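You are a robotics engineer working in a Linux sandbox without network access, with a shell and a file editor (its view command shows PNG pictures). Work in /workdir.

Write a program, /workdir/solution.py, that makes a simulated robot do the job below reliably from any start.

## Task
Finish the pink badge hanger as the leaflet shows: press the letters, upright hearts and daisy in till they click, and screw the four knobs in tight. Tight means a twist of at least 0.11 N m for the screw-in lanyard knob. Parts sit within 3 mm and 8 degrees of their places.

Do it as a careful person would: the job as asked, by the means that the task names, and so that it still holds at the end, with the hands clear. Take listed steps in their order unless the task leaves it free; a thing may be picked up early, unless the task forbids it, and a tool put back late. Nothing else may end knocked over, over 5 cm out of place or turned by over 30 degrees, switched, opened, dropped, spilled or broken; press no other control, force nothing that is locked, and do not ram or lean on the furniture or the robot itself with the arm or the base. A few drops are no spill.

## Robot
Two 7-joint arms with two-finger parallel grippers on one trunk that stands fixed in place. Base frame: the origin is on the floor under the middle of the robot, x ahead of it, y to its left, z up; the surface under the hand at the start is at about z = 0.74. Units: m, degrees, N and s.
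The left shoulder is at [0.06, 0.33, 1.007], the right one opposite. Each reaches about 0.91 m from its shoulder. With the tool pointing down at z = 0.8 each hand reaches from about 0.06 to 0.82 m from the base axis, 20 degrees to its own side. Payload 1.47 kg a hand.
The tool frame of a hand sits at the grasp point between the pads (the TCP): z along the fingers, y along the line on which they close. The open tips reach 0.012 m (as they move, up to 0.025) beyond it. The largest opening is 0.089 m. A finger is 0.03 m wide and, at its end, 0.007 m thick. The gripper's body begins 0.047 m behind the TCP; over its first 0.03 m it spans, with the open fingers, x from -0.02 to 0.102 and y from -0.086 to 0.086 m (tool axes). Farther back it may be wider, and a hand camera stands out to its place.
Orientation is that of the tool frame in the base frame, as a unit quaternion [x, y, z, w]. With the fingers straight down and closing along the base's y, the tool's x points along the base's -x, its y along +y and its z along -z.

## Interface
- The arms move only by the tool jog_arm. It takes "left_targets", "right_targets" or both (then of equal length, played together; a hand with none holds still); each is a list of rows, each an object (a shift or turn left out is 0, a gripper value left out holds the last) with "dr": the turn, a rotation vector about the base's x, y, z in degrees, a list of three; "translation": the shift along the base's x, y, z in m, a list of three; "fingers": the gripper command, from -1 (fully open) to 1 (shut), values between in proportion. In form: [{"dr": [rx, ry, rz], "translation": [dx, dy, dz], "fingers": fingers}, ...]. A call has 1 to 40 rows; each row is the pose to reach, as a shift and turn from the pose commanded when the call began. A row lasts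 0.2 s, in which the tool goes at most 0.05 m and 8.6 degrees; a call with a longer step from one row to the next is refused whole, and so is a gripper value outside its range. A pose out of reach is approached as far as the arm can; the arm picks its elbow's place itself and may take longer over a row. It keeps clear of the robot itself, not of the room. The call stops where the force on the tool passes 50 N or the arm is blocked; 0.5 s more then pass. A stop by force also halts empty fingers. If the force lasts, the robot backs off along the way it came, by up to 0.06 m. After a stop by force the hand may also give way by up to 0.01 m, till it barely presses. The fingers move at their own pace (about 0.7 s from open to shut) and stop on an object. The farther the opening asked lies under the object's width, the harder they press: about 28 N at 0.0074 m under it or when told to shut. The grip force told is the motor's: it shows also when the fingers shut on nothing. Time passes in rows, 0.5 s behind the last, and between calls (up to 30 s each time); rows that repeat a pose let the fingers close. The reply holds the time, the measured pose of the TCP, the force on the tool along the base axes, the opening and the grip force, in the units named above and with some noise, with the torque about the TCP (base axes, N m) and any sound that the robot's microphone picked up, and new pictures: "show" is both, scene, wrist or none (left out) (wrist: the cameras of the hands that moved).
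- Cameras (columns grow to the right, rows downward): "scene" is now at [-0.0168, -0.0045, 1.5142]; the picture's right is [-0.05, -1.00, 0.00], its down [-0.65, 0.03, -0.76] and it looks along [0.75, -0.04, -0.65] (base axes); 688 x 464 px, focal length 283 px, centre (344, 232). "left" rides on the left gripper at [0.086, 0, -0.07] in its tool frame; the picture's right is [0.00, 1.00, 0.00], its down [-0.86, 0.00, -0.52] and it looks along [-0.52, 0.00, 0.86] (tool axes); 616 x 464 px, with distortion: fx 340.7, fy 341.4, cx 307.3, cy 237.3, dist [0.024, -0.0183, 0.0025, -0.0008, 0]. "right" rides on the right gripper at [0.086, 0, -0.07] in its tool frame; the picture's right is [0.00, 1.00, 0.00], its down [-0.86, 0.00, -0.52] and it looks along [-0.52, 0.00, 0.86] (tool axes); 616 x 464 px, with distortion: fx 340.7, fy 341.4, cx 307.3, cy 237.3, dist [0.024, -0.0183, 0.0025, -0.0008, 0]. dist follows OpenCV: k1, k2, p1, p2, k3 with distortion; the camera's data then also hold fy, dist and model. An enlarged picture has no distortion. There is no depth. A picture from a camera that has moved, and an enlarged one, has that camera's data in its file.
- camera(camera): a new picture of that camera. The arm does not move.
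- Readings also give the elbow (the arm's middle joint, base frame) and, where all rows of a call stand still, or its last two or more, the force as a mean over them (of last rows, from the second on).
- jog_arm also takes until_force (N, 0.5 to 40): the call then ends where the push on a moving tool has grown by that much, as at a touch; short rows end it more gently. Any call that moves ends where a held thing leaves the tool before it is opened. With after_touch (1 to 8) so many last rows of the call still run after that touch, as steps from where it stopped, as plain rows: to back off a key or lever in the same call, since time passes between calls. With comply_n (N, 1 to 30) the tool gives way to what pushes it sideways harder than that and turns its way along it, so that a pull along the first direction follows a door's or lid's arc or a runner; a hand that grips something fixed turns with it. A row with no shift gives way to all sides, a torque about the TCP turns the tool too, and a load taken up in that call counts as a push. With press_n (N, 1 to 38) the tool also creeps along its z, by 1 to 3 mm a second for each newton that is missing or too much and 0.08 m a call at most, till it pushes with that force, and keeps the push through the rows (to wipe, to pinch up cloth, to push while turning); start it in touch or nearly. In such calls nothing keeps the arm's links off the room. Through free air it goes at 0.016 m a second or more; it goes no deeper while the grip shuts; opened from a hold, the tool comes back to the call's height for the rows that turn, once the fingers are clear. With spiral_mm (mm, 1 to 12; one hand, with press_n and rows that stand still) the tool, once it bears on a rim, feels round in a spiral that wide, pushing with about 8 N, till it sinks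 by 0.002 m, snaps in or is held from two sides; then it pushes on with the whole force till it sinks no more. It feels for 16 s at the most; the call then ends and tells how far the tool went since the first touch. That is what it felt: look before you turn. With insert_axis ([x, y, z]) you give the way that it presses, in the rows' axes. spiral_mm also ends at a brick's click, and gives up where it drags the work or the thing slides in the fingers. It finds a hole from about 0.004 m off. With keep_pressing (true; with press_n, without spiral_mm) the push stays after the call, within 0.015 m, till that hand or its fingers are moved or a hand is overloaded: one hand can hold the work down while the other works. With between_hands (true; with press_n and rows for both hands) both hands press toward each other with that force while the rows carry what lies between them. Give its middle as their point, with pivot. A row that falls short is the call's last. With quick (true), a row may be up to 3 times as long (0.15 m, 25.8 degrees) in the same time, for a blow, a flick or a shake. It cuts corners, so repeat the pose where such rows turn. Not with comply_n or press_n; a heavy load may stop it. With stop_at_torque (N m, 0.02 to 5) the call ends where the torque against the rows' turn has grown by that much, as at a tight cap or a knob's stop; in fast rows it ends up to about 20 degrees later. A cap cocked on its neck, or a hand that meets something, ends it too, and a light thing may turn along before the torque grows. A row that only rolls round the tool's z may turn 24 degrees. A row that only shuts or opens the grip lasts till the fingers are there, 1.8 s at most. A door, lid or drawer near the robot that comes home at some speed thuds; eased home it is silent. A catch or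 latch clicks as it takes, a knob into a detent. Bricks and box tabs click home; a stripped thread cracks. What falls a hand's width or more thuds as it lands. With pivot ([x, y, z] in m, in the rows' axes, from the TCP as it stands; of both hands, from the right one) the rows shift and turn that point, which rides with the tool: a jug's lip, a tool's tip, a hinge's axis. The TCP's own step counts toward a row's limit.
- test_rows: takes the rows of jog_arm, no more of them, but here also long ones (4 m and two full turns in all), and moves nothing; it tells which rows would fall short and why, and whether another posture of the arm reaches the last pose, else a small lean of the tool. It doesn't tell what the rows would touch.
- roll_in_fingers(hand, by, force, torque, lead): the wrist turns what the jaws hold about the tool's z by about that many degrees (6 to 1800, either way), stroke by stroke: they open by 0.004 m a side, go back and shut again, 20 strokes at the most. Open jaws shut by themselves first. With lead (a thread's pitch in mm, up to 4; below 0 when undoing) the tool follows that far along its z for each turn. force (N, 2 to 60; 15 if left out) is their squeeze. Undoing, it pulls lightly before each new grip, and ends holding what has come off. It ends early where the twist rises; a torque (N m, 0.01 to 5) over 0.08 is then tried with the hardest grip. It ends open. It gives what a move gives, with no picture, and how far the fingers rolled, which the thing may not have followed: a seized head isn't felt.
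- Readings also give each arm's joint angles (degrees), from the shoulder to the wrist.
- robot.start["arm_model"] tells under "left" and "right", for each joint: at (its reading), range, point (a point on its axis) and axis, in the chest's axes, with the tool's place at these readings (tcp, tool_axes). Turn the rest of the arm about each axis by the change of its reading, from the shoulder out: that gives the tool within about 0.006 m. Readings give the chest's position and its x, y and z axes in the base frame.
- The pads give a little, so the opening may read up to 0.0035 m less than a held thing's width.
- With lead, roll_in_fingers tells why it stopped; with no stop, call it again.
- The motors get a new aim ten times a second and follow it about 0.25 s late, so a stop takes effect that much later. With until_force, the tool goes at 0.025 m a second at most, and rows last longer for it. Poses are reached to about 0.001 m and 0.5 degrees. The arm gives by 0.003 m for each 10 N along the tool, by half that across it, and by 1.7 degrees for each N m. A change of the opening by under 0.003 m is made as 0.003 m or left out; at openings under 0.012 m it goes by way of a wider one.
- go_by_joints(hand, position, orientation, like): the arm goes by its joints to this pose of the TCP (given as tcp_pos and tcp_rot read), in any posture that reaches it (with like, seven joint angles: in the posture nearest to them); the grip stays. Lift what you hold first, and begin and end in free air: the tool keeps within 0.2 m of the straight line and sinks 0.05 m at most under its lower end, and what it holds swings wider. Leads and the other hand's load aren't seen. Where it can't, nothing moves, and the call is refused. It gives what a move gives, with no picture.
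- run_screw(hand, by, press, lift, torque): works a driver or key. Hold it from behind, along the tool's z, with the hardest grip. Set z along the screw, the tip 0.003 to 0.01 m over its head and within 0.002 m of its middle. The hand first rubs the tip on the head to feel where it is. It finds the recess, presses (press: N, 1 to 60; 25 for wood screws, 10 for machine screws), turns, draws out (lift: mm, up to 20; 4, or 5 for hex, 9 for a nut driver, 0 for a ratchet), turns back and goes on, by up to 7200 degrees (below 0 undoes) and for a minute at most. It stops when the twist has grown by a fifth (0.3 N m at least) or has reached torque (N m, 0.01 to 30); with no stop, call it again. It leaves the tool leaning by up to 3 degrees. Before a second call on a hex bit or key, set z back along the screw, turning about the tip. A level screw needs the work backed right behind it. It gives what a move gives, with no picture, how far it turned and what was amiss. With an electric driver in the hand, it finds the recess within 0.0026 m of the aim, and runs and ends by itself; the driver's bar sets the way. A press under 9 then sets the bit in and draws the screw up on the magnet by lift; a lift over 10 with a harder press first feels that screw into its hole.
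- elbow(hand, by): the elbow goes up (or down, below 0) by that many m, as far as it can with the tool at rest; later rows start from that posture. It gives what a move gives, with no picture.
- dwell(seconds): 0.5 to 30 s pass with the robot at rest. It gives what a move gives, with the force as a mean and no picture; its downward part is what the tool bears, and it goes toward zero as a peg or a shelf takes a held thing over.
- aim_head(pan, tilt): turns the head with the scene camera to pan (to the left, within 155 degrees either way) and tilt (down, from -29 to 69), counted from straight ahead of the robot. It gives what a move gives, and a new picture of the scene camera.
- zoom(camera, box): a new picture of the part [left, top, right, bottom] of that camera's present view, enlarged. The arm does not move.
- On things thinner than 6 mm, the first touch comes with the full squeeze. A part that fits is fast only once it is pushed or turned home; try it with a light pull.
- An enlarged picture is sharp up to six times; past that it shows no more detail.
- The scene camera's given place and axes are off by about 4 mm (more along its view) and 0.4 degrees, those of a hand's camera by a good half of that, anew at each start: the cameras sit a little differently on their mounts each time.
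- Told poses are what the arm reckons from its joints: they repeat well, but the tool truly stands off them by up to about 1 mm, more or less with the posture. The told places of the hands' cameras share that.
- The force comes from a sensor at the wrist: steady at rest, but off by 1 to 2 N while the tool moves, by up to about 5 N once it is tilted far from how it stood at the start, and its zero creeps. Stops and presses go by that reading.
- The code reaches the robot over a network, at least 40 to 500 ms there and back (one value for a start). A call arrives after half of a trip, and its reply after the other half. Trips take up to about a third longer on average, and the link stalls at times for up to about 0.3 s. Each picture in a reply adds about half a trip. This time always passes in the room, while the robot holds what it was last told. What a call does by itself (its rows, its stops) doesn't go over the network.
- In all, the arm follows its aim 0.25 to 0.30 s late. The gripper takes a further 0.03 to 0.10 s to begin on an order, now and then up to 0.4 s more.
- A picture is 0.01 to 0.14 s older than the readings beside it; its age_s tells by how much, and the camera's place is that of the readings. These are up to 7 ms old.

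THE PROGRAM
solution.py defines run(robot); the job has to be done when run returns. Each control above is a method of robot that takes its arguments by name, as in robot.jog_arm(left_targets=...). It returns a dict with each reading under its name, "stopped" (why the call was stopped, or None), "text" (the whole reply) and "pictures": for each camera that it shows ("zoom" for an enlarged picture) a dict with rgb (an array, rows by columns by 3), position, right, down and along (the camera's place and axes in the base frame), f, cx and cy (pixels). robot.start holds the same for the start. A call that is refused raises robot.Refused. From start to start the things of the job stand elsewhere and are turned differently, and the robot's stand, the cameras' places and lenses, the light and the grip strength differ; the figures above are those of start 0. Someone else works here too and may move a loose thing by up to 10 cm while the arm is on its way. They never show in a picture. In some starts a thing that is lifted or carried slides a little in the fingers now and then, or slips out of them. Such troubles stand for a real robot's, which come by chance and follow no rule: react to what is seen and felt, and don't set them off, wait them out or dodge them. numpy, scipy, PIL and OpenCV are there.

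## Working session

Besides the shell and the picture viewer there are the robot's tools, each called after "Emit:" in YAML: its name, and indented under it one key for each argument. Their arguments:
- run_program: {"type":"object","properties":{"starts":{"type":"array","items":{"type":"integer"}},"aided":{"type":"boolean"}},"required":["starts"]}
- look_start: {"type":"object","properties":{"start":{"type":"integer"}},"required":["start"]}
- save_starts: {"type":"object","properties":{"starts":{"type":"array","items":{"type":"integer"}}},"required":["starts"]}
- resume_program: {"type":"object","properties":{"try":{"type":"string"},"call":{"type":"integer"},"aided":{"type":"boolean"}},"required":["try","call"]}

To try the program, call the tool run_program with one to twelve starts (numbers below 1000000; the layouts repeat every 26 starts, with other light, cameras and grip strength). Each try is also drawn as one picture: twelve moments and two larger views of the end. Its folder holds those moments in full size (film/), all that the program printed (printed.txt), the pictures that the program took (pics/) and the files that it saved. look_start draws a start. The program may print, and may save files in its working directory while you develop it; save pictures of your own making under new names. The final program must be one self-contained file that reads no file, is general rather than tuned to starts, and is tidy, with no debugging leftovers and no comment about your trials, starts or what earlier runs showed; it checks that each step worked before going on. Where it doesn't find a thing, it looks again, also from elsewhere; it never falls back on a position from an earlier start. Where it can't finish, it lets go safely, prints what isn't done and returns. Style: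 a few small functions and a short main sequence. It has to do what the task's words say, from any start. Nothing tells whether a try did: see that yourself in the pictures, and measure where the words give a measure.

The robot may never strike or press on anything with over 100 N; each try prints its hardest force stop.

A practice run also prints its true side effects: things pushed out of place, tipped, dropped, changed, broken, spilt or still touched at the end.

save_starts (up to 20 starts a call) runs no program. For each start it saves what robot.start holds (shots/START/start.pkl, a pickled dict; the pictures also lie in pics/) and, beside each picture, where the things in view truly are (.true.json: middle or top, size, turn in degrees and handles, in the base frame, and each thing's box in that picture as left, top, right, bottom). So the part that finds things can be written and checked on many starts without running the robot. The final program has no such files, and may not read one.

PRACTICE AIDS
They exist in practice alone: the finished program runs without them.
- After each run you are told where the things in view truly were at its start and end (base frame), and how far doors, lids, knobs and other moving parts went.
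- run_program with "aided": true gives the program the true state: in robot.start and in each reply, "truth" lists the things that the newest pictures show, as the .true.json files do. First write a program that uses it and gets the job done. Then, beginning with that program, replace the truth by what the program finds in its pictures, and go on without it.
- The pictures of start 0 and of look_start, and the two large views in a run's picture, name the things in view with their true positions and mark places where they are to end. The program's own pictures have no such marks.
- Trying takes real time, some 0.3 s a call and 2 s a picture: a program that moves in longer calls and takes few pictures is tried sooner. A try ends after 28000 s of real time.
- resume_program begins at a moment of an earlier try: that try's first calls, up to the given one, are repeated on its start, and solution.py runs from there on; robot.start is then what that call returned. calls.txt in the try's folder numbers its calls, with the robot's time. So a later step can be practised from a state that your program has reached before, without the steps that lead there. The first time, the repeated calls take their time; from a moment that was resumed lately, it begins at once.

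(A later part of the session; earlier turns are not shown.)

Emit:
run_program:
  starts: [81,83,101,100,89,79,80,88,92,98,97,87]

```text
start 81: the program ran to its end; ended at 2014 s after 843 calls; force stops 0; side effects: none; picture: runs/017_start81/film.png
truly, at the start (base frame, m): pegged letter b middle [0.737, 0.304, 0.762], turned -141.0 degrees; pegged letter a middle [0.729, -0.506, 0.754], turned 180.0 degrees; pegged letter d middle [0.707, -0.26, 0.757], turned 58.0 degrees; pegged letter g middle [0.454, 0.221, 0.756], turned 65.0 degrees; pegged letter e middle [0.608, 0.33, 0.757], turned -150.0 degrees; pegged letter s middle [0.483, -0.482, 0.755], turned -140.0 degrees; wooden heart middle [0.661, 0.02, 0.759], turned 82.0 degrees; wooden heart middle [0.465, -0.417, 0.762], turned 105.0 degrees; wooden daisy middle [0.76, 0.216, 0.76], turned 104.0 degrees; screw-in lanyard knob middle [0.748, 0.112, 0.76], turned 132.0 degrees; screw-in lanyard knob middle [0.756, 0.025, 0.756], turned 59.0 degrees; screw-in lanyard knob middle [0.742, -0.038, 0.76], turned 28.0 degrees; screw-in lanyard knob middle [0.704, 0.076, 0.76], turned -108.0 degrees; drilled pink plaque middle [0.557, -0.075, 0.759], turned -90.0 degrees; badge hanger work board middle [0.602, -0.075, 0.75], turned -90.0 degrees
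truly, at the end (base frame, m): pegged letter b middle [0.58, 0.052, 0.77], turned -89.0 degrees; pegged letter a middle [0.58, 0.0, 0.77], turned -90.0 degrees; pegged letter d middle [0.581, -0.05, 0.77], turned -89.0 degrees; pegged letter g middle [0.581, -0.102, 0.77], turned -89.0 degrees; pegged letter e middle [0.581, -0.152, 0.77], turned -89.0 degrees; pegged letter s middle [0.582, -0.204, 0.77], turned -90.0 degrees; wooden heart middle [0.58, 0.095, 0.77], turned -91.0 degrees; wooden heart middle [0.582, -0.249, 0.77], turned -88.0 degrees; wooden daisy middle [0.517, -0.077, 0.771], turned 90.0 degrees; screw-in lanyard knob middle [0.518, -0.217, 0.786], turned -96.0 degrees; screw-in lanyard knob middle [0.517, -0.142, 0.786], turned 152.0 degrees; screw-in lanyard knob middle [0.517, -0.012, 0.786], turned -74.0 degrees; screw-in lanyard knob middle [0.516, 0.063, 0.786], turned 3.0 degrees; folded painted t-shirt middle [0.502, 0.695, 0.771], turned -89.0 degrees; folded painted t-shirt middle [0.494, 0.687, 0.75], turned -91.0 degrees
knob: the arm didn't get there: stopped (left hand): the held thing left the tool; the commanded pose is now the measured one; looking again
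All parts have clicked in and all knobs are tight.

start 83: the program ran to its end; ended at 2528 s after 1001 calls; force stops 0; side effects: none; picture: runs/017_start83/film.png
truly, at the start (base frame, m): pegged letter b middle [0.729, 0.235, 0.762], turned -174.0 degrees; pegged letter a middle [0.427, -0.311, 0.754], turned 79.0 degrees; pegged letter d middle [0.709, -0.174, 0.757], turned -95.0 degrees; pegged letter g middle [0.452, 0.256, 0.756], turned -125.0 degrees; pegged letter e middle [0.567, 0.338, 0.763], turned -90.0 degrees; pegged letter s middle [0.55, -0.463, 0.751], turned -38.0 degrees; wooden heart middle [0.68, 0.137, 0.759], turned 16.0 degrees; wooden heart middle [0.618, -0.439, 0.749], turned -8.0 degrees; wooden daisy middle [0.744, 0.32, 0.76], turned 112.0 degrees; screw-in lanyard knob middle [0.745, 0.144, 0.76], turned 62.0 degrees; screw-in lanyard knob middle [0.442, 0.058, 0.756], turned 140.0 degrees; screw-in lanyard knob middle [0.743, -0.003, 0.76], turned 151.0 degrees; screw-in lanyard knob middle [0.681, -0.261, 0.76], turned 68.0 degrees; drilled pink plaque middle [0.557, -0.025, 0.759], turned -90.0 degrees; badge hanger work board middle [0.602, -0.025, 0.75], turned -90.0 degrees
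truly, at the end (base frame, m): pegged letter b middle [0.585, 0.104, 0.77], turned -90.0 degrees; pegged letter a middle [0.584, 0.051, 0.77], turned -90.0 degrees; pegged letter d middle [0.584, 0.002, 0.77], turned -90.0 degrees; pegged letter g middle [0.584, -0.051, 0.77], turned -90.0 degrees; pegged letter e middle [0.584, -0.1, 0.77], turned -90.0 degrees; pegged letter s middle [0.584, -0.153, 0.77], turned 90.0 degrees; wooden heart middle [0.584, 0.147, 0.77], turned -92.0 degrees; wooden heart middle [0.584, -0.197, 0.77], turned -89.0 degrees; wooden daisy middle [0.52, -0.025, 0.771], turned 91.0 degrees; screw-in lanyard knob middle [0.52, -0.165, 0.786], turned 124.0 degrees; screw-in lanyard knob middle [0.521, 0.115, 0.786], turned 88.0 degrees; screw-in lanyard knob middle [0.52, 0.04, 0.786], turned -35.0 degrees; screw-in lanyard knob middle [0.52, -0.09, 0.786], turned -76.0 degrees; fabric paint middle [0.474, 0.74, 0.831], turned -90.0 degrees; folded painted t-shirt middle [0.502, 0.745, 0.771], turned -89.0 degrees; folded painted t-shirt middle [0.494, 0.737, 0.75], turned -91.0 degrees
All parts have clicked in and all knobs are tight.

start 101: the program ran to its end; ended at 2878 s after 1160 calls; force stops 0; side effects: none; picture: runs/017_start101/film.png
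truly, at the start (base frame, m): pegged letter b middle [0.612, 0.063, 0.763], turned -90.0 degrees; pegged letter a middle [0.791, -0.517, 0.754], turned -88.0 degrees; pegged letter d middle [0.713, -0.391, 0.757], turned -73.0 degrees; pegged letter g middle [0.475, 0.182, 0.755], turned 147.0 degrees; pegged letter e middle [0.485, 0.088, 0.762], turned 52.0 degrees; pegged letter s middle [0.469, -0.612, 0.756], turned -166.0 degrees; wooden heart middle [0.734, -0.127, 0.759], turned 9.0 degrees; wooden heart middle [0.468, -0.545, 0.759], turned -85.0 degrees; wooden daisy middle [0.731, 0.087, 0.759], turned -141.0 degrees; screw-in lanyard knob middle [0.668, -0.175, 0.76], turned -159.0 degrees; screw-in lanyard knob middle [0.725, -0.03, 0.76], turned -148.0 degrees; screw-in lanyard knob middle [0.673, -0.271, 0.76], turned 54.0 degrees; screw-in lanyard knob middle [0.753, -0.187, 0.76], turned -38.0 degrees; drilled pink plaque middle [0.557, -0.225, 0.759], turned -90.0 degrees; badge hanger work board middle [0.602, -0.225, 0.75], turned -90.0 degrees
truly, at the end (base frame, m): pegged letter b middle [0.584, -0.096, 0.77], turned -90.0 degrees; pegged letter a middle [0.345, 0.001, 0.753], turned -165.0 degrees; pegged letter d middle [0.584, -0.198, 0.77], turned -90.0 degrees; pegged letter g middle [0.584, -0.25, 0.77], turned -90.0 degrees; pegged letter e middle [0.584, -0.3, 0.77], turned -90.0 degrees; pegged letter s middle [0.584, -0.353, 0.77], turned -90.0 degrees; wooden heart middle [0.584, -0.053, 0.77], turned -91.0 degrees; wooden heart middle [0.583, -0.397, 0.77], turned -90.0 degrees; wooden daisy middle [0.52, -0.225, 0.771], turned 137.0 degrees; screw-in lanyard knob middle [0.52, -0.085, 0.786], turned 39.0 degrees; screw-in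 lanyard knob middle [0.52, -0.29, 0.786], turned -76.0 degrees; screw-in lanyard knob middle [0.52, -0.365, 0.786], turned 63.0 degrees; screw-in lanyard knob middle [0.52, -0.16, 0.786], turned -55.0 degrees; fabric paint middle [0.474, 0.54, 0.831], turned -90.0 degrees; folded painted t-shirt middle [0.502, 0.545, 0.771], turned -89.0 degrees; folded painted t-shirt middle [0.494, 0.537, 0.75], turned -91.0 degrees
A: the fingers met something at the A; looking again
A: the fingers met something at the A; looking again
A: the fingers met something at the A; looking again
A: the fingers met something at the A; looking again
A: the fingers met something at the A; looking again
A: the fingers met something at the A; looking again
A: the fingers met something at the A; looking again
A: the fingers met something at the A; looking again
A: the fingers met something at the A; looking again
A: the fingers met something at the A; looking again
A: the fingers met something at the A; looking again
A: the fingers met something at the A; looking again
Not done: A

start 100: the program ran to its end; ended at 1791 s after 749 calls; force stops 0; side effects: none; picture: runs/017_start100/film.png
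truly, at the start (base frame, m): pegged letter b middle [0.726, 0.084, 0.757], turned -47.0 degrees; pegged letter a middle [0.448, -0.398, 0.755], turned 89.0 degrees; pegged letter d middle [0.483, -0.533, 0.756], turned 72.0 degrees; pegged letter g middle [0.468, 0.193, 0.76], turned 53.0 degrees; pegged letter e middle [0.772, 0.216, 0.754], turned -74.0 degrees; pegged letter s middle [0.567, -0.487, 0.763], turned -90.0 degrees; wooden heart middle [0.749, -0.005, 0.759], turned -99.0 degrees; wooden heart middle [0.747, -0.499, 0.759], turned -174.0 degrees; wooden daisy middle [0.532, 0.293, 0.756], turned 180.0 degrees; screw-in lanyard knob middle [0.754, -0.129, 0.758], turned 77.0 degrees; screw-in lanyard knob middle [0.375, 0.05, 0.751], turned 7.0 degrees; screw-in lanyard knob middle [0.676, -0.341, 0.76], turned 118.0 degrees; screw-in lanyard knob middle [0.729, -0.218, 0.76], turned 32.0 degrees; drilled pink plaque middle [0.557, -0.125, 0.759], turned -90.0 degrees; badge hanger work board middle [0.602, -0.125, 0.75], turned -90.0 degrees
truly, at the end (base frame, m): pegged letter b middle [0.583, 0.001, 0.77], turned -90.0 degrees; pegged letter a middle [0.583, -0.051, 0.77], turned -90.0 degrees; pegged letter d middle [0.583, -0.101, 0.77], turned -90.0 degrees; pegged letter g middle [0.583, -0.153, 0.77], turned -90.0 degrees; pegged letter e middle [0.583, -0.203, 0.77], turned -90.0 degrees; pegged letter s middle [0.583, -0.255, 0.77], turned 90.0 degrees; wooden heart middle [0.583, 0.044, 0.77], turned -91.0 degrees; wooden heart middle [0.583, -0.3, 0.77], turned -90.0 degrees; wooden daisy middle [0.519, -0.128, 0.771], turned 45.0 degrees; screw-in lanyard knob middle [0.519, -0.063, 0.786], turned -114.0 degrees; screw-in lanyard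 knob middle [0.519, 0.012, 0.786], turned -57.0 degrees; screw-in lanyard knob middle [0.519, -0.268, 0.786], turned 128.0 degrees; screw-in lanyard knob middle [0.519, -0.193, 0.786], turned -83.0 degrees; fabric paint middle [0.474, 0.64, 0.831], turned -90.0 degrees; folded painted t-shirt middle [0.502, 0.645, 0.771], turned -89.0 degrees; folded painted t-shirt middle [0.494, 0.637, 0.75], turned -91.0 degrees
All parts have clicked in and all knobs are tight.

start 89: the program ran to its end; ended at 2152 s after 860 calls; force stops 0; side effects: none; picture: runs/017_start89/film.png
truly, at the start (base frame, m): pegged letter b middle [0.612, 0.163, 0.763], turned -90.0 degrees; pegged letter a middle [0.527, -0.412, 0.763], turned 180.0 degrees; pegged letter d middle [0.746, -0.464, 0.757], turned 168.0 degrees; pegged letter g middle [0.465, 0.178, 0.76], turned -28.0 degrees; pegged letter e middle [0.768, 0.195, 0.753], turned 18.0 degrees; pegged letter s middle [0.676, -0.348, 0.76], turned 149.0 degrees; wooden heart middle [0.592, 0.329, 0.751], turned -2.0 degrees; wooden heart middle [0.549, -0.557, 0.751], turned 54.0 degrees; wooden daisy middle [0.461, 0.246, 0.76], turned -123.0 degrees; screw-in lanyard knob middle [0.665, 0.025, 0.761], turned -176.0 degrees; screw-in lanyard knob middle [0.739, -0.305, 0.76], turned 101.0 degrees; screw-in lanyard knob middle [0.702, -0.28, 0.76], turned -84.0 degrees; screw-in lanyard knob middle [0.745, -0.064, 0.76], turned 60.0 degrees; drilled pink plaque middle [0.557, -0.125, 0.759], turned -90.0 degrees; badge hanger work board middle [0.602, -0.125, 0.75], turned -90.0 degrees
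truly, at the end (base frame, m): pegged letter b middle [0.584, 0.002, 0.77], turned -91.0 degrees; pegged letter a middle [0.583, -0.051, 0.77], turned -91.0 degrees; pegged letter d middle [0.584, -0.1, 0.77], turned -90.0 degrees; pegged letter g middle [0.583, -0.152, 0.77], turned -90.0 degrees; pegged letter e middle [0.584, -0.202, 0.77], turned -90.0 degrees; pegged letter s middle [0.584, -0.255, 0.77], turned -90.0 degrees; wooden heart middle [0.583, 0.045, 0.77], turned -90.0 degrees; wooden heart middle [0.583, -0.299, 0.77], turned -90.0 degrees; wooden daisy middle [0.52, -0.127, 0.771], turned -90.0 degrees; screw-in lanyard knob middle [0.52, 0.013, 0.786], turned 89.0 degrees; screw-in lanyard knob middle [0.52, -0.267, 0.786], turned -53.0 degrees; screw-in lanyard knob middle [0.52, -0.192, 0.786], turned 37.0 degrees; screw-in lanyard knob middle [0.52, -0.062, 0.786], turned -70.0 degrees; fabric paint middle [0.474, 0.64, 0.831], turned -90.0 degrees; folded painted t-shirt middle [0.502, 0.645, 0.771], turned -89.0 degrees; folded painted t-shirt middle [0.494, 0.637, 0.75], turned -91.0 degrees
daisy: the arm didn't get there: stopped in row 3 (left hand): the held thing left the tool; the commanded pose is now the measured one; looking again
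All parts have clicked in and all knobs are tight.

start 79: the program ran to its end; ended at 2168 s after 821 calls; force stops 0; side effects: none; picture: runs/017_start79/film.png
truly, at the start (base frame, m): pegged letter b middle [0.683, 0.139, 0.757], turned -46.0 degrees; pegged letter a middle [0.613, -0.441, 0.752], turned 144.0 degrees; pegged letter d middle [0.685, -0.254, 0.757], turned 88.0 degrees; pegged letter g middle [0.475, 0.331, 0.76], turned 32.0 degrees; pegged letter e middle [0.773, 0.279, 0.754], turned 33.0 degrees; pegged letter s middle [0.46, -0.32, 0.76], turned 77.0 degrees; wooden heart middle [0.802, 0.372, 0.751], turned -69.0 degrees; wooden heart middle [0.737, -0.127, 0.758], turned 92.0 degrees; wooden daisy middle [0.672, -0.043, 0.759], turned -37.0 degrees; screw-in lanyard knob middle [0.734, 0.211, 0.76], turned -39.0 degrees; screw-in lanyard knob middle [0.402, 0.076, 0.751], turned 56.0 degrees; screw-in lanyard knob middle [0.753, -0.377, 0.76], turned -56.0 degrees; screw-in lanyard knob middle [0.756, -0.062, 0.756], turned 65.0 degrees; drilled pink plaque middle [0.557, -0.025, 0.759], turned -90.0 degrees; badge hanger work board middle [0.602, -0.025, 0.75], turned -90.0 degrees
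truly, at the end (base frame, m): pegged letter b middle [0.584, 0.102, 0.77], turned -90.0 degrees; pegged letter a middle [0.584, 0.05, 0.77], turned -90.0 degrees; pegged letter d middle [0.584, 0.0, 0.77], turned -90.0 degrees; pegged letter g middle [0.584, -0.052, 0.77], turned -90.0 degrees; pegged letter e middle [0.584, -0.102, 0.77], turned -90.0 degrees; pegged letter s middle [0.584, -0.154, 0.77], turned 90.0 degrees; wooden heart middle [0.583, 0.145, 0.77], turned -89.0 degrees; wooden heart middle [0.584, -0.199, 0.77], turned -93.0 degrees; wooden daisy middle [0.52, -0.027, 0.771], turned -179.0 degrees; screw-in lanyard knob middle [0.52, -0.092, 0.786], turned 164.0 degrees; screw-in lanyard knob middle [0.52, 0.113, 0.786], turned -7.0 degrees; screw-in lanyard knob middle [0.52, -0.167, 0.786], turned 145.0 degrees; screw-in lanyard knob middle [0.52, 0.038, 0.786], turned 61.0 degrees; fabric paint middle [0.474, 0.74, 0.831], turned -90.0 degrees; folded painted t-shirt middle [0.502, 0.745, 0.771], turned -89.0 degrees; folded painted t-shirt middle [0.494, 0.737, 0.75], turned -91.0 degrees
All parts have clicked in and all knobs are tight.

start 80: the program ran to its end; ended at 2123 s after 820 calls; force stops 0; side effects: none; picture: runs/017_start80/film.png
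truly, at the start (base frame, m): pegged letter b middle [0.44, 0.127, 0.753], turned -109.0 degrees; pegged letter a middle [0.741, -0.497, 0.759], turned 39.0 degrees; pegged letter d middle [0.428, -0.145, 0.752], turned -97.0 degrees; pegged letter g middle [0.46, 0.229, 0.76], turned 47.0 degrees; pegged letter e middle [0.767, 0.222, 0.754], turned -59.0 degrees; pegged letter s middle [0.456, -0.461, 0.756], turned -105.0 degrees; wooden heart middle [0.45, -0.002, 0.759], turned -97.0 degrees; wooden heart middle [0.784, -0.378, 0.753], turned -95.0 degrees; wooden daisy middle [0.749, -0.137, 0.76], turned 158.0 degrees; screw-in lanyard knob middle [0.688, 0.028, 0.76], turned 112.0 degrees; screw-in lanyard knob middle [0.372, -0.045, 0.751], turned 115.0 degrees; screw-in lanyard knob middle [0.708, -0.352, 0.76], turned -94.0 degrees; screw-in lanyard knob middle [0.731, -0.077, 0.76], turned -104.0 degrees; drilled pink plaque middle [0.557, -0.125, 0.759], turned -90.0 degrees; badge hanger work board middle [0.602, -0.125, 0.75], turned -90.0 degrees
truly, at the end (base frame, m): pegged letter b middle [0.584, 0.004, 0.77], turned -90.0 degrees; pegged letter a middle [0.584, -0.049, 0.77], turned -90.0 degrees; pegged letter d middle [0.584, -0.098, 0.77], turned -90.0 degrees; pegged letter g middle [0.584, -0.15, 0.77], turned -90.0 degrees; pegged letter e middle [0.584, -0.2, 0.77], turned -90.0 degrees; pegged letter s middle [0.584, -0.253, 0.77], turned -90.0 degrees; wooden heart middle [0.584, 0.047, 0.77], turned -90.0 degrees; wooden heart middle [0.584, -0.297, 0.77], turned -89.0 degrees; wooden daisy middle [0.52, -0.125, 0.771], turned 135.0 degrees; screw-in lanyard knob middle [0.52, -0.06, 0.786], turned 137.0 degrees; screw-in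 lanyard knob middle [0.52, 0.015, 0.786], turned 121.0 degrees; screw-in lanyard knob middle [0.52, -0.19, 0.786], turned 86.0 degrees; screw-in lanyard knob middle [0.52, -0.265, 0.786], turned 131.0 degrees; fabric paint middle [0.474, 0.64, 0.831], turned -90.0 degrees; folded painted t-shirt middle [0.502, 0.645, 0.771], turned -89.0 degrees; folded painted t-shirt middle [0.494, 0.637, 0.75], turned -91.0 degrees
All parts have clicked in and all knobs are tight.

start 88: the program ran to its end; ended at 2199 s after 825 calls; force stops 0; side effects: none; picture: runs/017_start88/film.png
truly, at the start (base frame, m): pegged letter b middle [0.434, 0.022, 0.753], turned -149.0 degrees; pegged letter a middle [0.744, -0.562, 0.761], turned 78.0 degrees; pegged letter d middle [0.678, -0.417, 0.757], turned -97.0 degrees; pegged letter g middle [0.527, 0.062, 0.763], turned 0.0 degrees; pegged letter e middle [0.446, 0.124, 0.754], turned 78.0 degrees; pegged letter s middle [0.567, -0.587, 0.763], turned -90.0 degrees; wooden heart middle [0.56, 0.197, 0.749], turned -178.0 degrees; wooden heart middle [0.549, -0.643, 0.753], turned -99.0 degrees; wooden daisy middle [0.692, 0.062, 0.763], turned -90.0 degrees; screw-in lanyard knob middle [0.765, 0.048, 0.756], turned 140.0 degrees; screw-in lanyard knob middle [0.728, -0.264, 0.76], turned -37.0 degrees; screw-in lanyard knob middle [0.737, -0.18, 0.76], turned -176.0 degrees; screw-in lanyard knob middle [0.662, -0.019, 0.76], turned 180.0 degrees; drilled pink plaque middle [0.557, -0.225, 0.759], turned -90.0 degrees; badge hanger work board middle [0.602, -0.225, 0.75], turned -90.0 degrees; fabric paint middle [0.474, 0.54, 0.831], turned -90.0 degrees
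truly, at the end (base frame, m): pegged letter b middle [0.584, -0.097, 0.77], turned -90.0 degrees; pegged letter a middle [0.584, -0.149, 0.77], turned -90.0 degrees; pegged letter d middle [0.584, -0.199, 0.77], turned -90.0 degrees; pegged letter g middle [0.584, -0.251, 0.77], turned -90.0 degrees; pegged letter e middle [0.584, -0.301, 0.77], turned -90.0 degrees; pegged letter s middle [0.584, -0.353, 0.77], turned 90.0 degrees; wooden heart middle [0.584, -0.054, 0.77], turned -91.0 degrees; wooden heart middle [0.583, -0.398, 0.77], turned -88.0 degrees; wooden daisy middle [0.52, -0.226, 0.771], turned 180.0 degrees; screw-in lanyard knob middle [0.52, -0.366, 0.786], turned 143.0 degrees; screw-in lanyard knob middle [0.52, -0.291, 0.786], turned -74.0 degrees; screw-in lanyard knob middle [0.52, -0.161, 0.786], turned -86.0 degrees; screw-in lanyard knob middle [0.52, -0.086, 0.786], turned -175.0 degrees; fabric paint middle [0.474, 0.54, 0.831], turned -90.0 degrees; folded painted t-shirt middle [0.502, 0.545, 0.771], turned -89.0 degrees; folded painted t-shirt middle [0.494, 0.537, 0.75], turned -91.0 degrees
All parts have clicked in and all knobs are tight.

start 92: the program ran to its end; ended at 2221 s after 811 calls; force stops 0; side effects: none; picture: runs/017_start92/film.png
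truly, at the start (base frame, m): pegged letter b middle [0.474, 0.329, 0.758], turned 23.0 degrees; pegged letter a middle [0.414, -0.355, 0.749], turned 43.0 degrees; pegged letter d middle [0.582, -0.484, 0.757], turned 80.0 degrees; pegged letter g middle [0.753, 0.289, 0.756], turned -115.0 degrees; pegged letter e middle [0.766, 0.204, 0.751], turned -157.0 degrees; pegged letter s middle [0.677, -0.311, 0.76], turned 91.0 degrees; wooden heart middle [0.624, 0.336, 0.749], turned -118.0 degrees; wooden heart middle [0.513, -0.489, 0.75], turned -115.0 degrees; wooden daisy middle [0.47, 0.225, 0.76], turned 25.0 degrees; screw-in lanyard knob middle [0.766, 0.041, 0.755], turned -18.0 degrees; screw-in lanyard knob middle [0.721, -0.262, 0.76], turned -127.0 degrees; screw-in lanyard knob middle [0.443, -0.074, 0.756], turned 159.0 degrees; screw-in lanyard knob middle [0.747, -0.47, 0.756], turned -22.0 degrees; drilled pink plaque middle [0.557, -0.075, 0.759], turned -90.0 degrees; badge hanger work board middle [0.602, -0.075, 0.75], turned -90.0 degrees; badge hanger leaflet middle [0.88, -0.075, 0.873], turned -90.0 degrees
truly, at the end (base frame, m): pegged letter b middle [0.584, 0.052, 0.77], turned -90.0 degrees; pegged letter a middle [0.584, 0.0, 0.77], turned -90.0 degrees; pegged letter d middle [0.585, -0.05, 0.77], turned -90.0 degrees; pegged letter g middle [0.584, -0.102, 0.77], turned -90.0 degrees; pegged letter e middle [0.585, -0.152, 0.77], turned -90.0 degrees; pegged letter s middle [0.585, -0.204, 0.77], turned 90.0 degrees; wooden heart middle [0.584, 0.095, 0.77], turned -91.0 degrees; wooden heart middle [0.584, -0.249, 0.77], turned -91.0 degrees; wooden daisy middle [0.521, -0.077, 0.771], turned -45.0 degrees; screw-in lanyard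 knob middle [0.52, -0.012, 0.786], turned 133.0 degrees; screw-in lanyard knob middle [0.521, -0.142, 0.786], turned -63.0 degrees; screw-in lanyard knob middle [0.52, 0.063, 0.786], turned 84.0 degrees; screw-in lanyard knob middle [0.521, -0.217, 0.786], turned 45.0 degrees; folded painted t-shirt middle [0.502, 0.695, 0.771], turned -89.0 degrees; folded painted t-shirt middle [0.494, 0.687, 0.75], turned -91.0 degrees
All parts have clicked in and all knobs are tight.

start 98: the program ran to its end; ended at 2140 s after 823 calls; force stops 0; side effects: none; picture: runs/017_start98/film.png
truly, at the start (base frame, m): pegged letter b middle [0.735, -0.012, 0.757], turned -146.0 degrees; pegged letter a middle [0.475, -0.605, 0.761], turned -134.0 degrees; pegged letter d middle [0.766, -0.495, 0.753], turned -3.0 degrees; pegged letter g middle [0.442, 0.068, 0.755], turned 149.0 degrees; pegged letter e middle [0.506, 0.183, 0.757], turned -135.0 degrees; pegged letter s middle [0.467, -0.495, 0.76], turned -10.0 degrees; wooden heart middle [0.652, 0.137, 0.763], turned -90.0 degrees; wooden heart middle [0.6, -0.647, 0.749], turned -3.0 degrees; wooden daisy middle [0.64, 0.22, 0.751], turned -15.0 degrees; screw-in lanyard knob middle [0.73, -0.396, 0.76], turned 158.0 degrees; screw-in lanyard knob middle [0.659, -0.243, 0.76], turned -174.0 degrees; screw-in lanyard knob middle [0.674, -0.07, 0.76], turned 110.0 degrees; screw-in lanyard knob middle [0.73, -0.129, 0.76], turned -163.0 degrees; drilled pink plaque middle [0.557, -0.225, 0.759], turned -90.0 degrees; badge hanger work board middle [0.602, -0.225, 0.75], turned -90.0 degrees
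truly, at the end (base frame, m): pegged letter b middle [0.585, -0.097, 0.77], turned -90.0 degrees; pegged letter a middle [0.584, -0.15, 0.77], turned -90.0 degrees; pegged letter d middle [0.584, -0.199, 0.77], turned -90.0 degrees; pegged letter g middle [0.584, -0.252, 0.77], turned -90.0 degrees; pegged letter e middle [0.584, -0.301, 0.77], turned -90.0 degrees; pegged letter s middle [0.584, -0.354, 0.77], turned -90.0 degrees; wooden heart middle [0.584, -0.054, 0.77], turned -91.0 degrees; wooden heart middle [0.584, -0.398, 0.77], turned -90.0 degrees; wooden daisy middle [0.52, -0.226, 0.771], turned 0.0 degrees; screw-in lanyard knob middle [0.52, -0.291, 0.786], turned 178.0 degrees; screw-in lanyard knob middle [0.521, -0.161, 0.786], turned -147.0 degrees; screw-in lanyard knob middle [0.521, -0.086, 0.786], turned -163.0 degrees; screw-in lanyard knob middle [0.52, -0.366, 0.786], turned -141.0 degrees; fabric paint middle [0.474, 0.54, 0.831], turned -90.0 degrees; folded painted t-shirt middle [0.502, 0.545, 0.771], turned -89.0 degrees; folded painted t-shirt middle [0.494, 0.537, 0.75], turned -91.0 degrees
knob: the knob didn't come up; looking again
All parts have clicked in and all knobs are tight.

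start 97: the program ran to its end; ended at 2412 s after 916 calls; force stops 0; side effects: none; picture: runs/017_start97/film.png
truly, at the start (base frame, m): pegged letter b middle [0.721, 0.202, 0.757], turned -103.0 degrees; pegged letter a middle [0.469, -0.32, 0.758], turned 92.0 degrees; pegged letter d middle [0.61, -0.312, 0.763], turned 0.0 degrees; pegged letter g middle [0.698, 0.133, 0.76], turned -97.0 degrees; pegged letter e middle [0.442, 0.294, 0.753], turned 177.0 degrees; pegged letter s middle [0.467, -0.393, 0.759], turned 22.0 degrees; wooden heart middle [0.595, 0.405, 0.753], turned -9.0 degrees; wooden heart middle [0.671, -0.227, 0.759], turned 137.0 degrees; wooden daisy middle [0.771, 0.285, 0.75], turned 84.0 degrees; screw-in lanyard knob middle [0.66, 0.057, 0.76], turned 180.0 degrees; screw-in lanyard knob middle [0.756, -0.297, 0.756], turned -49.0 degrees; screw-in lanyard knob middle [0.448, -0.084, 0.76], turned -124.0 degrees; screw-in lanyard knob middle [0.662, -0.145, 0.76], turned -53.0 degrees; drilled pink plaque middle [0.557, -0.025, 0.759], turned -90.0 degrees; badge hanger work board middle [0.602, -0.025, 0.75], turned -90.0 degrees
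truly, at the end (base frame, m): pegged letter b middle [0.582, 0.103, 0.77], turned -90.0 degrees; pegged letter a middle [0.582, 0.05, 0.77], turned -89.0 degrees; pegged letter d middle [0.583, 0.001, 0.77], turned -90.0 degrees; pegged letter g middle [0.583, -0.051, 0.77], turned -90.0 degrees; pegged letter e middle [0.583, -0.101, 0.77], turned -90.0 degrees; pegged letter s middle [0.583, -0.154, 0.77], turned -90.0 degrees; wooden heart middle [0.582, 0.146, 0.77], turned -88.0 degrees; wooden heart middle [0.583, -0.198, 0.77], turned -89.0 degrees; wooden daisy middle [0.519, -0.027, 0.771], turned 45.0 degrees; screw-in lanyard knob middle [0.518, 0.113, 0.786], turned 55.0 degrees; screw-in lanyard knob middle [0.519, -0.167, 0.786], turned 147.0 degrees; screw-in lanyard knob middle [0.518, 0.038, 0.786], turned 101.0 degrees; screw-in lanyard knob middle [0.519, -0.092, 0.786], turned 102.0 degrees; fabric paint middle [0.474, 0.74, 0.831], turned -90.0 degrees; folded painted t-shirt middle [0.502, 0.745, 0.771], turned -89.0 degrees; folded painted t-shirt middle [0.494, 0.737, 0.75], turned -91.0 degrees
B: the B didn't come up; looking again
heart: the arm didn't get there: stopped in row 2 (left hand): the held thing left the tool; the commanded pose is now the measured one; looking again
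heart: the fingers can't get at the heart; looking again
daisy: the arm didn't get there: stopped (left hand): the held thing left the tool; the commanded pose is now the measured one; looking again
All parts have clicked in and all knobs are tight.

start 87: the program ran to its end; ended at 2015 s after 906 calls; force stops 0; side effects: none; picture: runs/017_start87/film.png
truly, at the start (base frame, m): pegged letter b middle [0.745, 0.154, 0.761], turned -100.0 degrees; pegged letter a middle [0.737, -0.602, 0.758], turned 156.0 degrees; pegged letter d middle [0.437, -0.416, 0.752], turned -124.0 degrees; pegged letter g middle [0.455, 0.035, 0.756], turned -89.0 degrees; pegged letter e middle [0.734, 0.04, 0.762], turned -107.0 degrees; pegged letter s middle [0.549, -0.663, 0.751], turned 46.0 degrees; wooden heart middle [0.571, 0.182, 0.751], turned -156.0 degrees; wooden heart middle [0.672, -0.466, 0.758], turned 154.0 degrees; wooden daisy middle [0.499, 0.186, 0.751], turned 4.0 degrees; screw-in lanyard knob middle [0.676, 0.008, 0.76], turned -92.0 degrees; screw-in lanyard knob middle [0.659, -0.257, 0.76], turned 176.0 degrees; screw-in lanyard knob middle [0.7, -0.456, 0.76], turned 143.0 degrees; screw-in lanyard knob middle [0.341, -0.175, 0.751], turned -170.0 degrees; fabric paint middle [0.474, 0.54, 0.831], turned -90.0 degrees; drilled pink plaque middle [0.557, -0.225, 0.759], turned -90.0 degrees; badge hanger work board middle [0.602, -0.225, 0.75], turned -90.0 degrees
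truly, at the end (base frame, m): pegged letter b middle [0.584, -0.097, 0.77], turned -90.0 degrees; pegged letter a middle [0.584, -0.149, 0.77], turned -90.0 degrees; pegged letter d middle [0.584, -0.199, 0.77], turned -90.0 degrees; pegged letter g middle [0.584, -0.251, 0.77], turned -90.0 degrees; pegged letter e middle [0.584, -0.301, 0.77], turned -90.0 degrees; pegged letter s middle [0.584, -0.353, 0.77], turned -90.0 degrees; wooden heart middle [0.584, -0.054, 0.77], turned -90.0 degrees; wooden heart middle [0.584, -0.398, 0.77], turned -90.0 degrees; wooden daisy middle [0.52, -0.226, 0.771], turned -45.0 degrees; screw-in lanyard knob middle [0.52, -0.086, 0.786], turned -68.0 degrees; screw-in lanyard knob middle [0.52, -0.161, 0.786], turned -147.0 degrees; screw-in lanyard knob middle [0.52, -0.291, 0.786], turned -156.0 degrees; screw-in lanyard knob middle [0.52, -0.366, 0.786], turned 119.0 degrees; fabric paint middle [0.474, 0.54, 0.831], turned -90.0 degrees; folded painted t-shirt middle [0.502, 0.545, 0.771], turned -89.0 degrees; folded painted t-shirt middle [0.494, 0.537, 0.75], turned -91.0 degrees
All parts have clicked in and all knobs are tight.
```

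```bash
cd /workdir; ls; wc -l src/*.py
```

```text
build.sh
dev
pics
runs
shots
solution.py
src
start0
tab.py
v
   59 src/1_head.py
   55 src/2_outlines.py
  185 src/3_shapes.py
  218 src/4_vision.py
  152 src/5_arm.py
  174 src/6_plan.py
  177 src/7_rig.py
   89 src/8_board.py
   41 src/9_survey.py
  177 src/9a_job.py
  319 src/9b_hands.py
  102 src/9c_main.py
 1748 total
```

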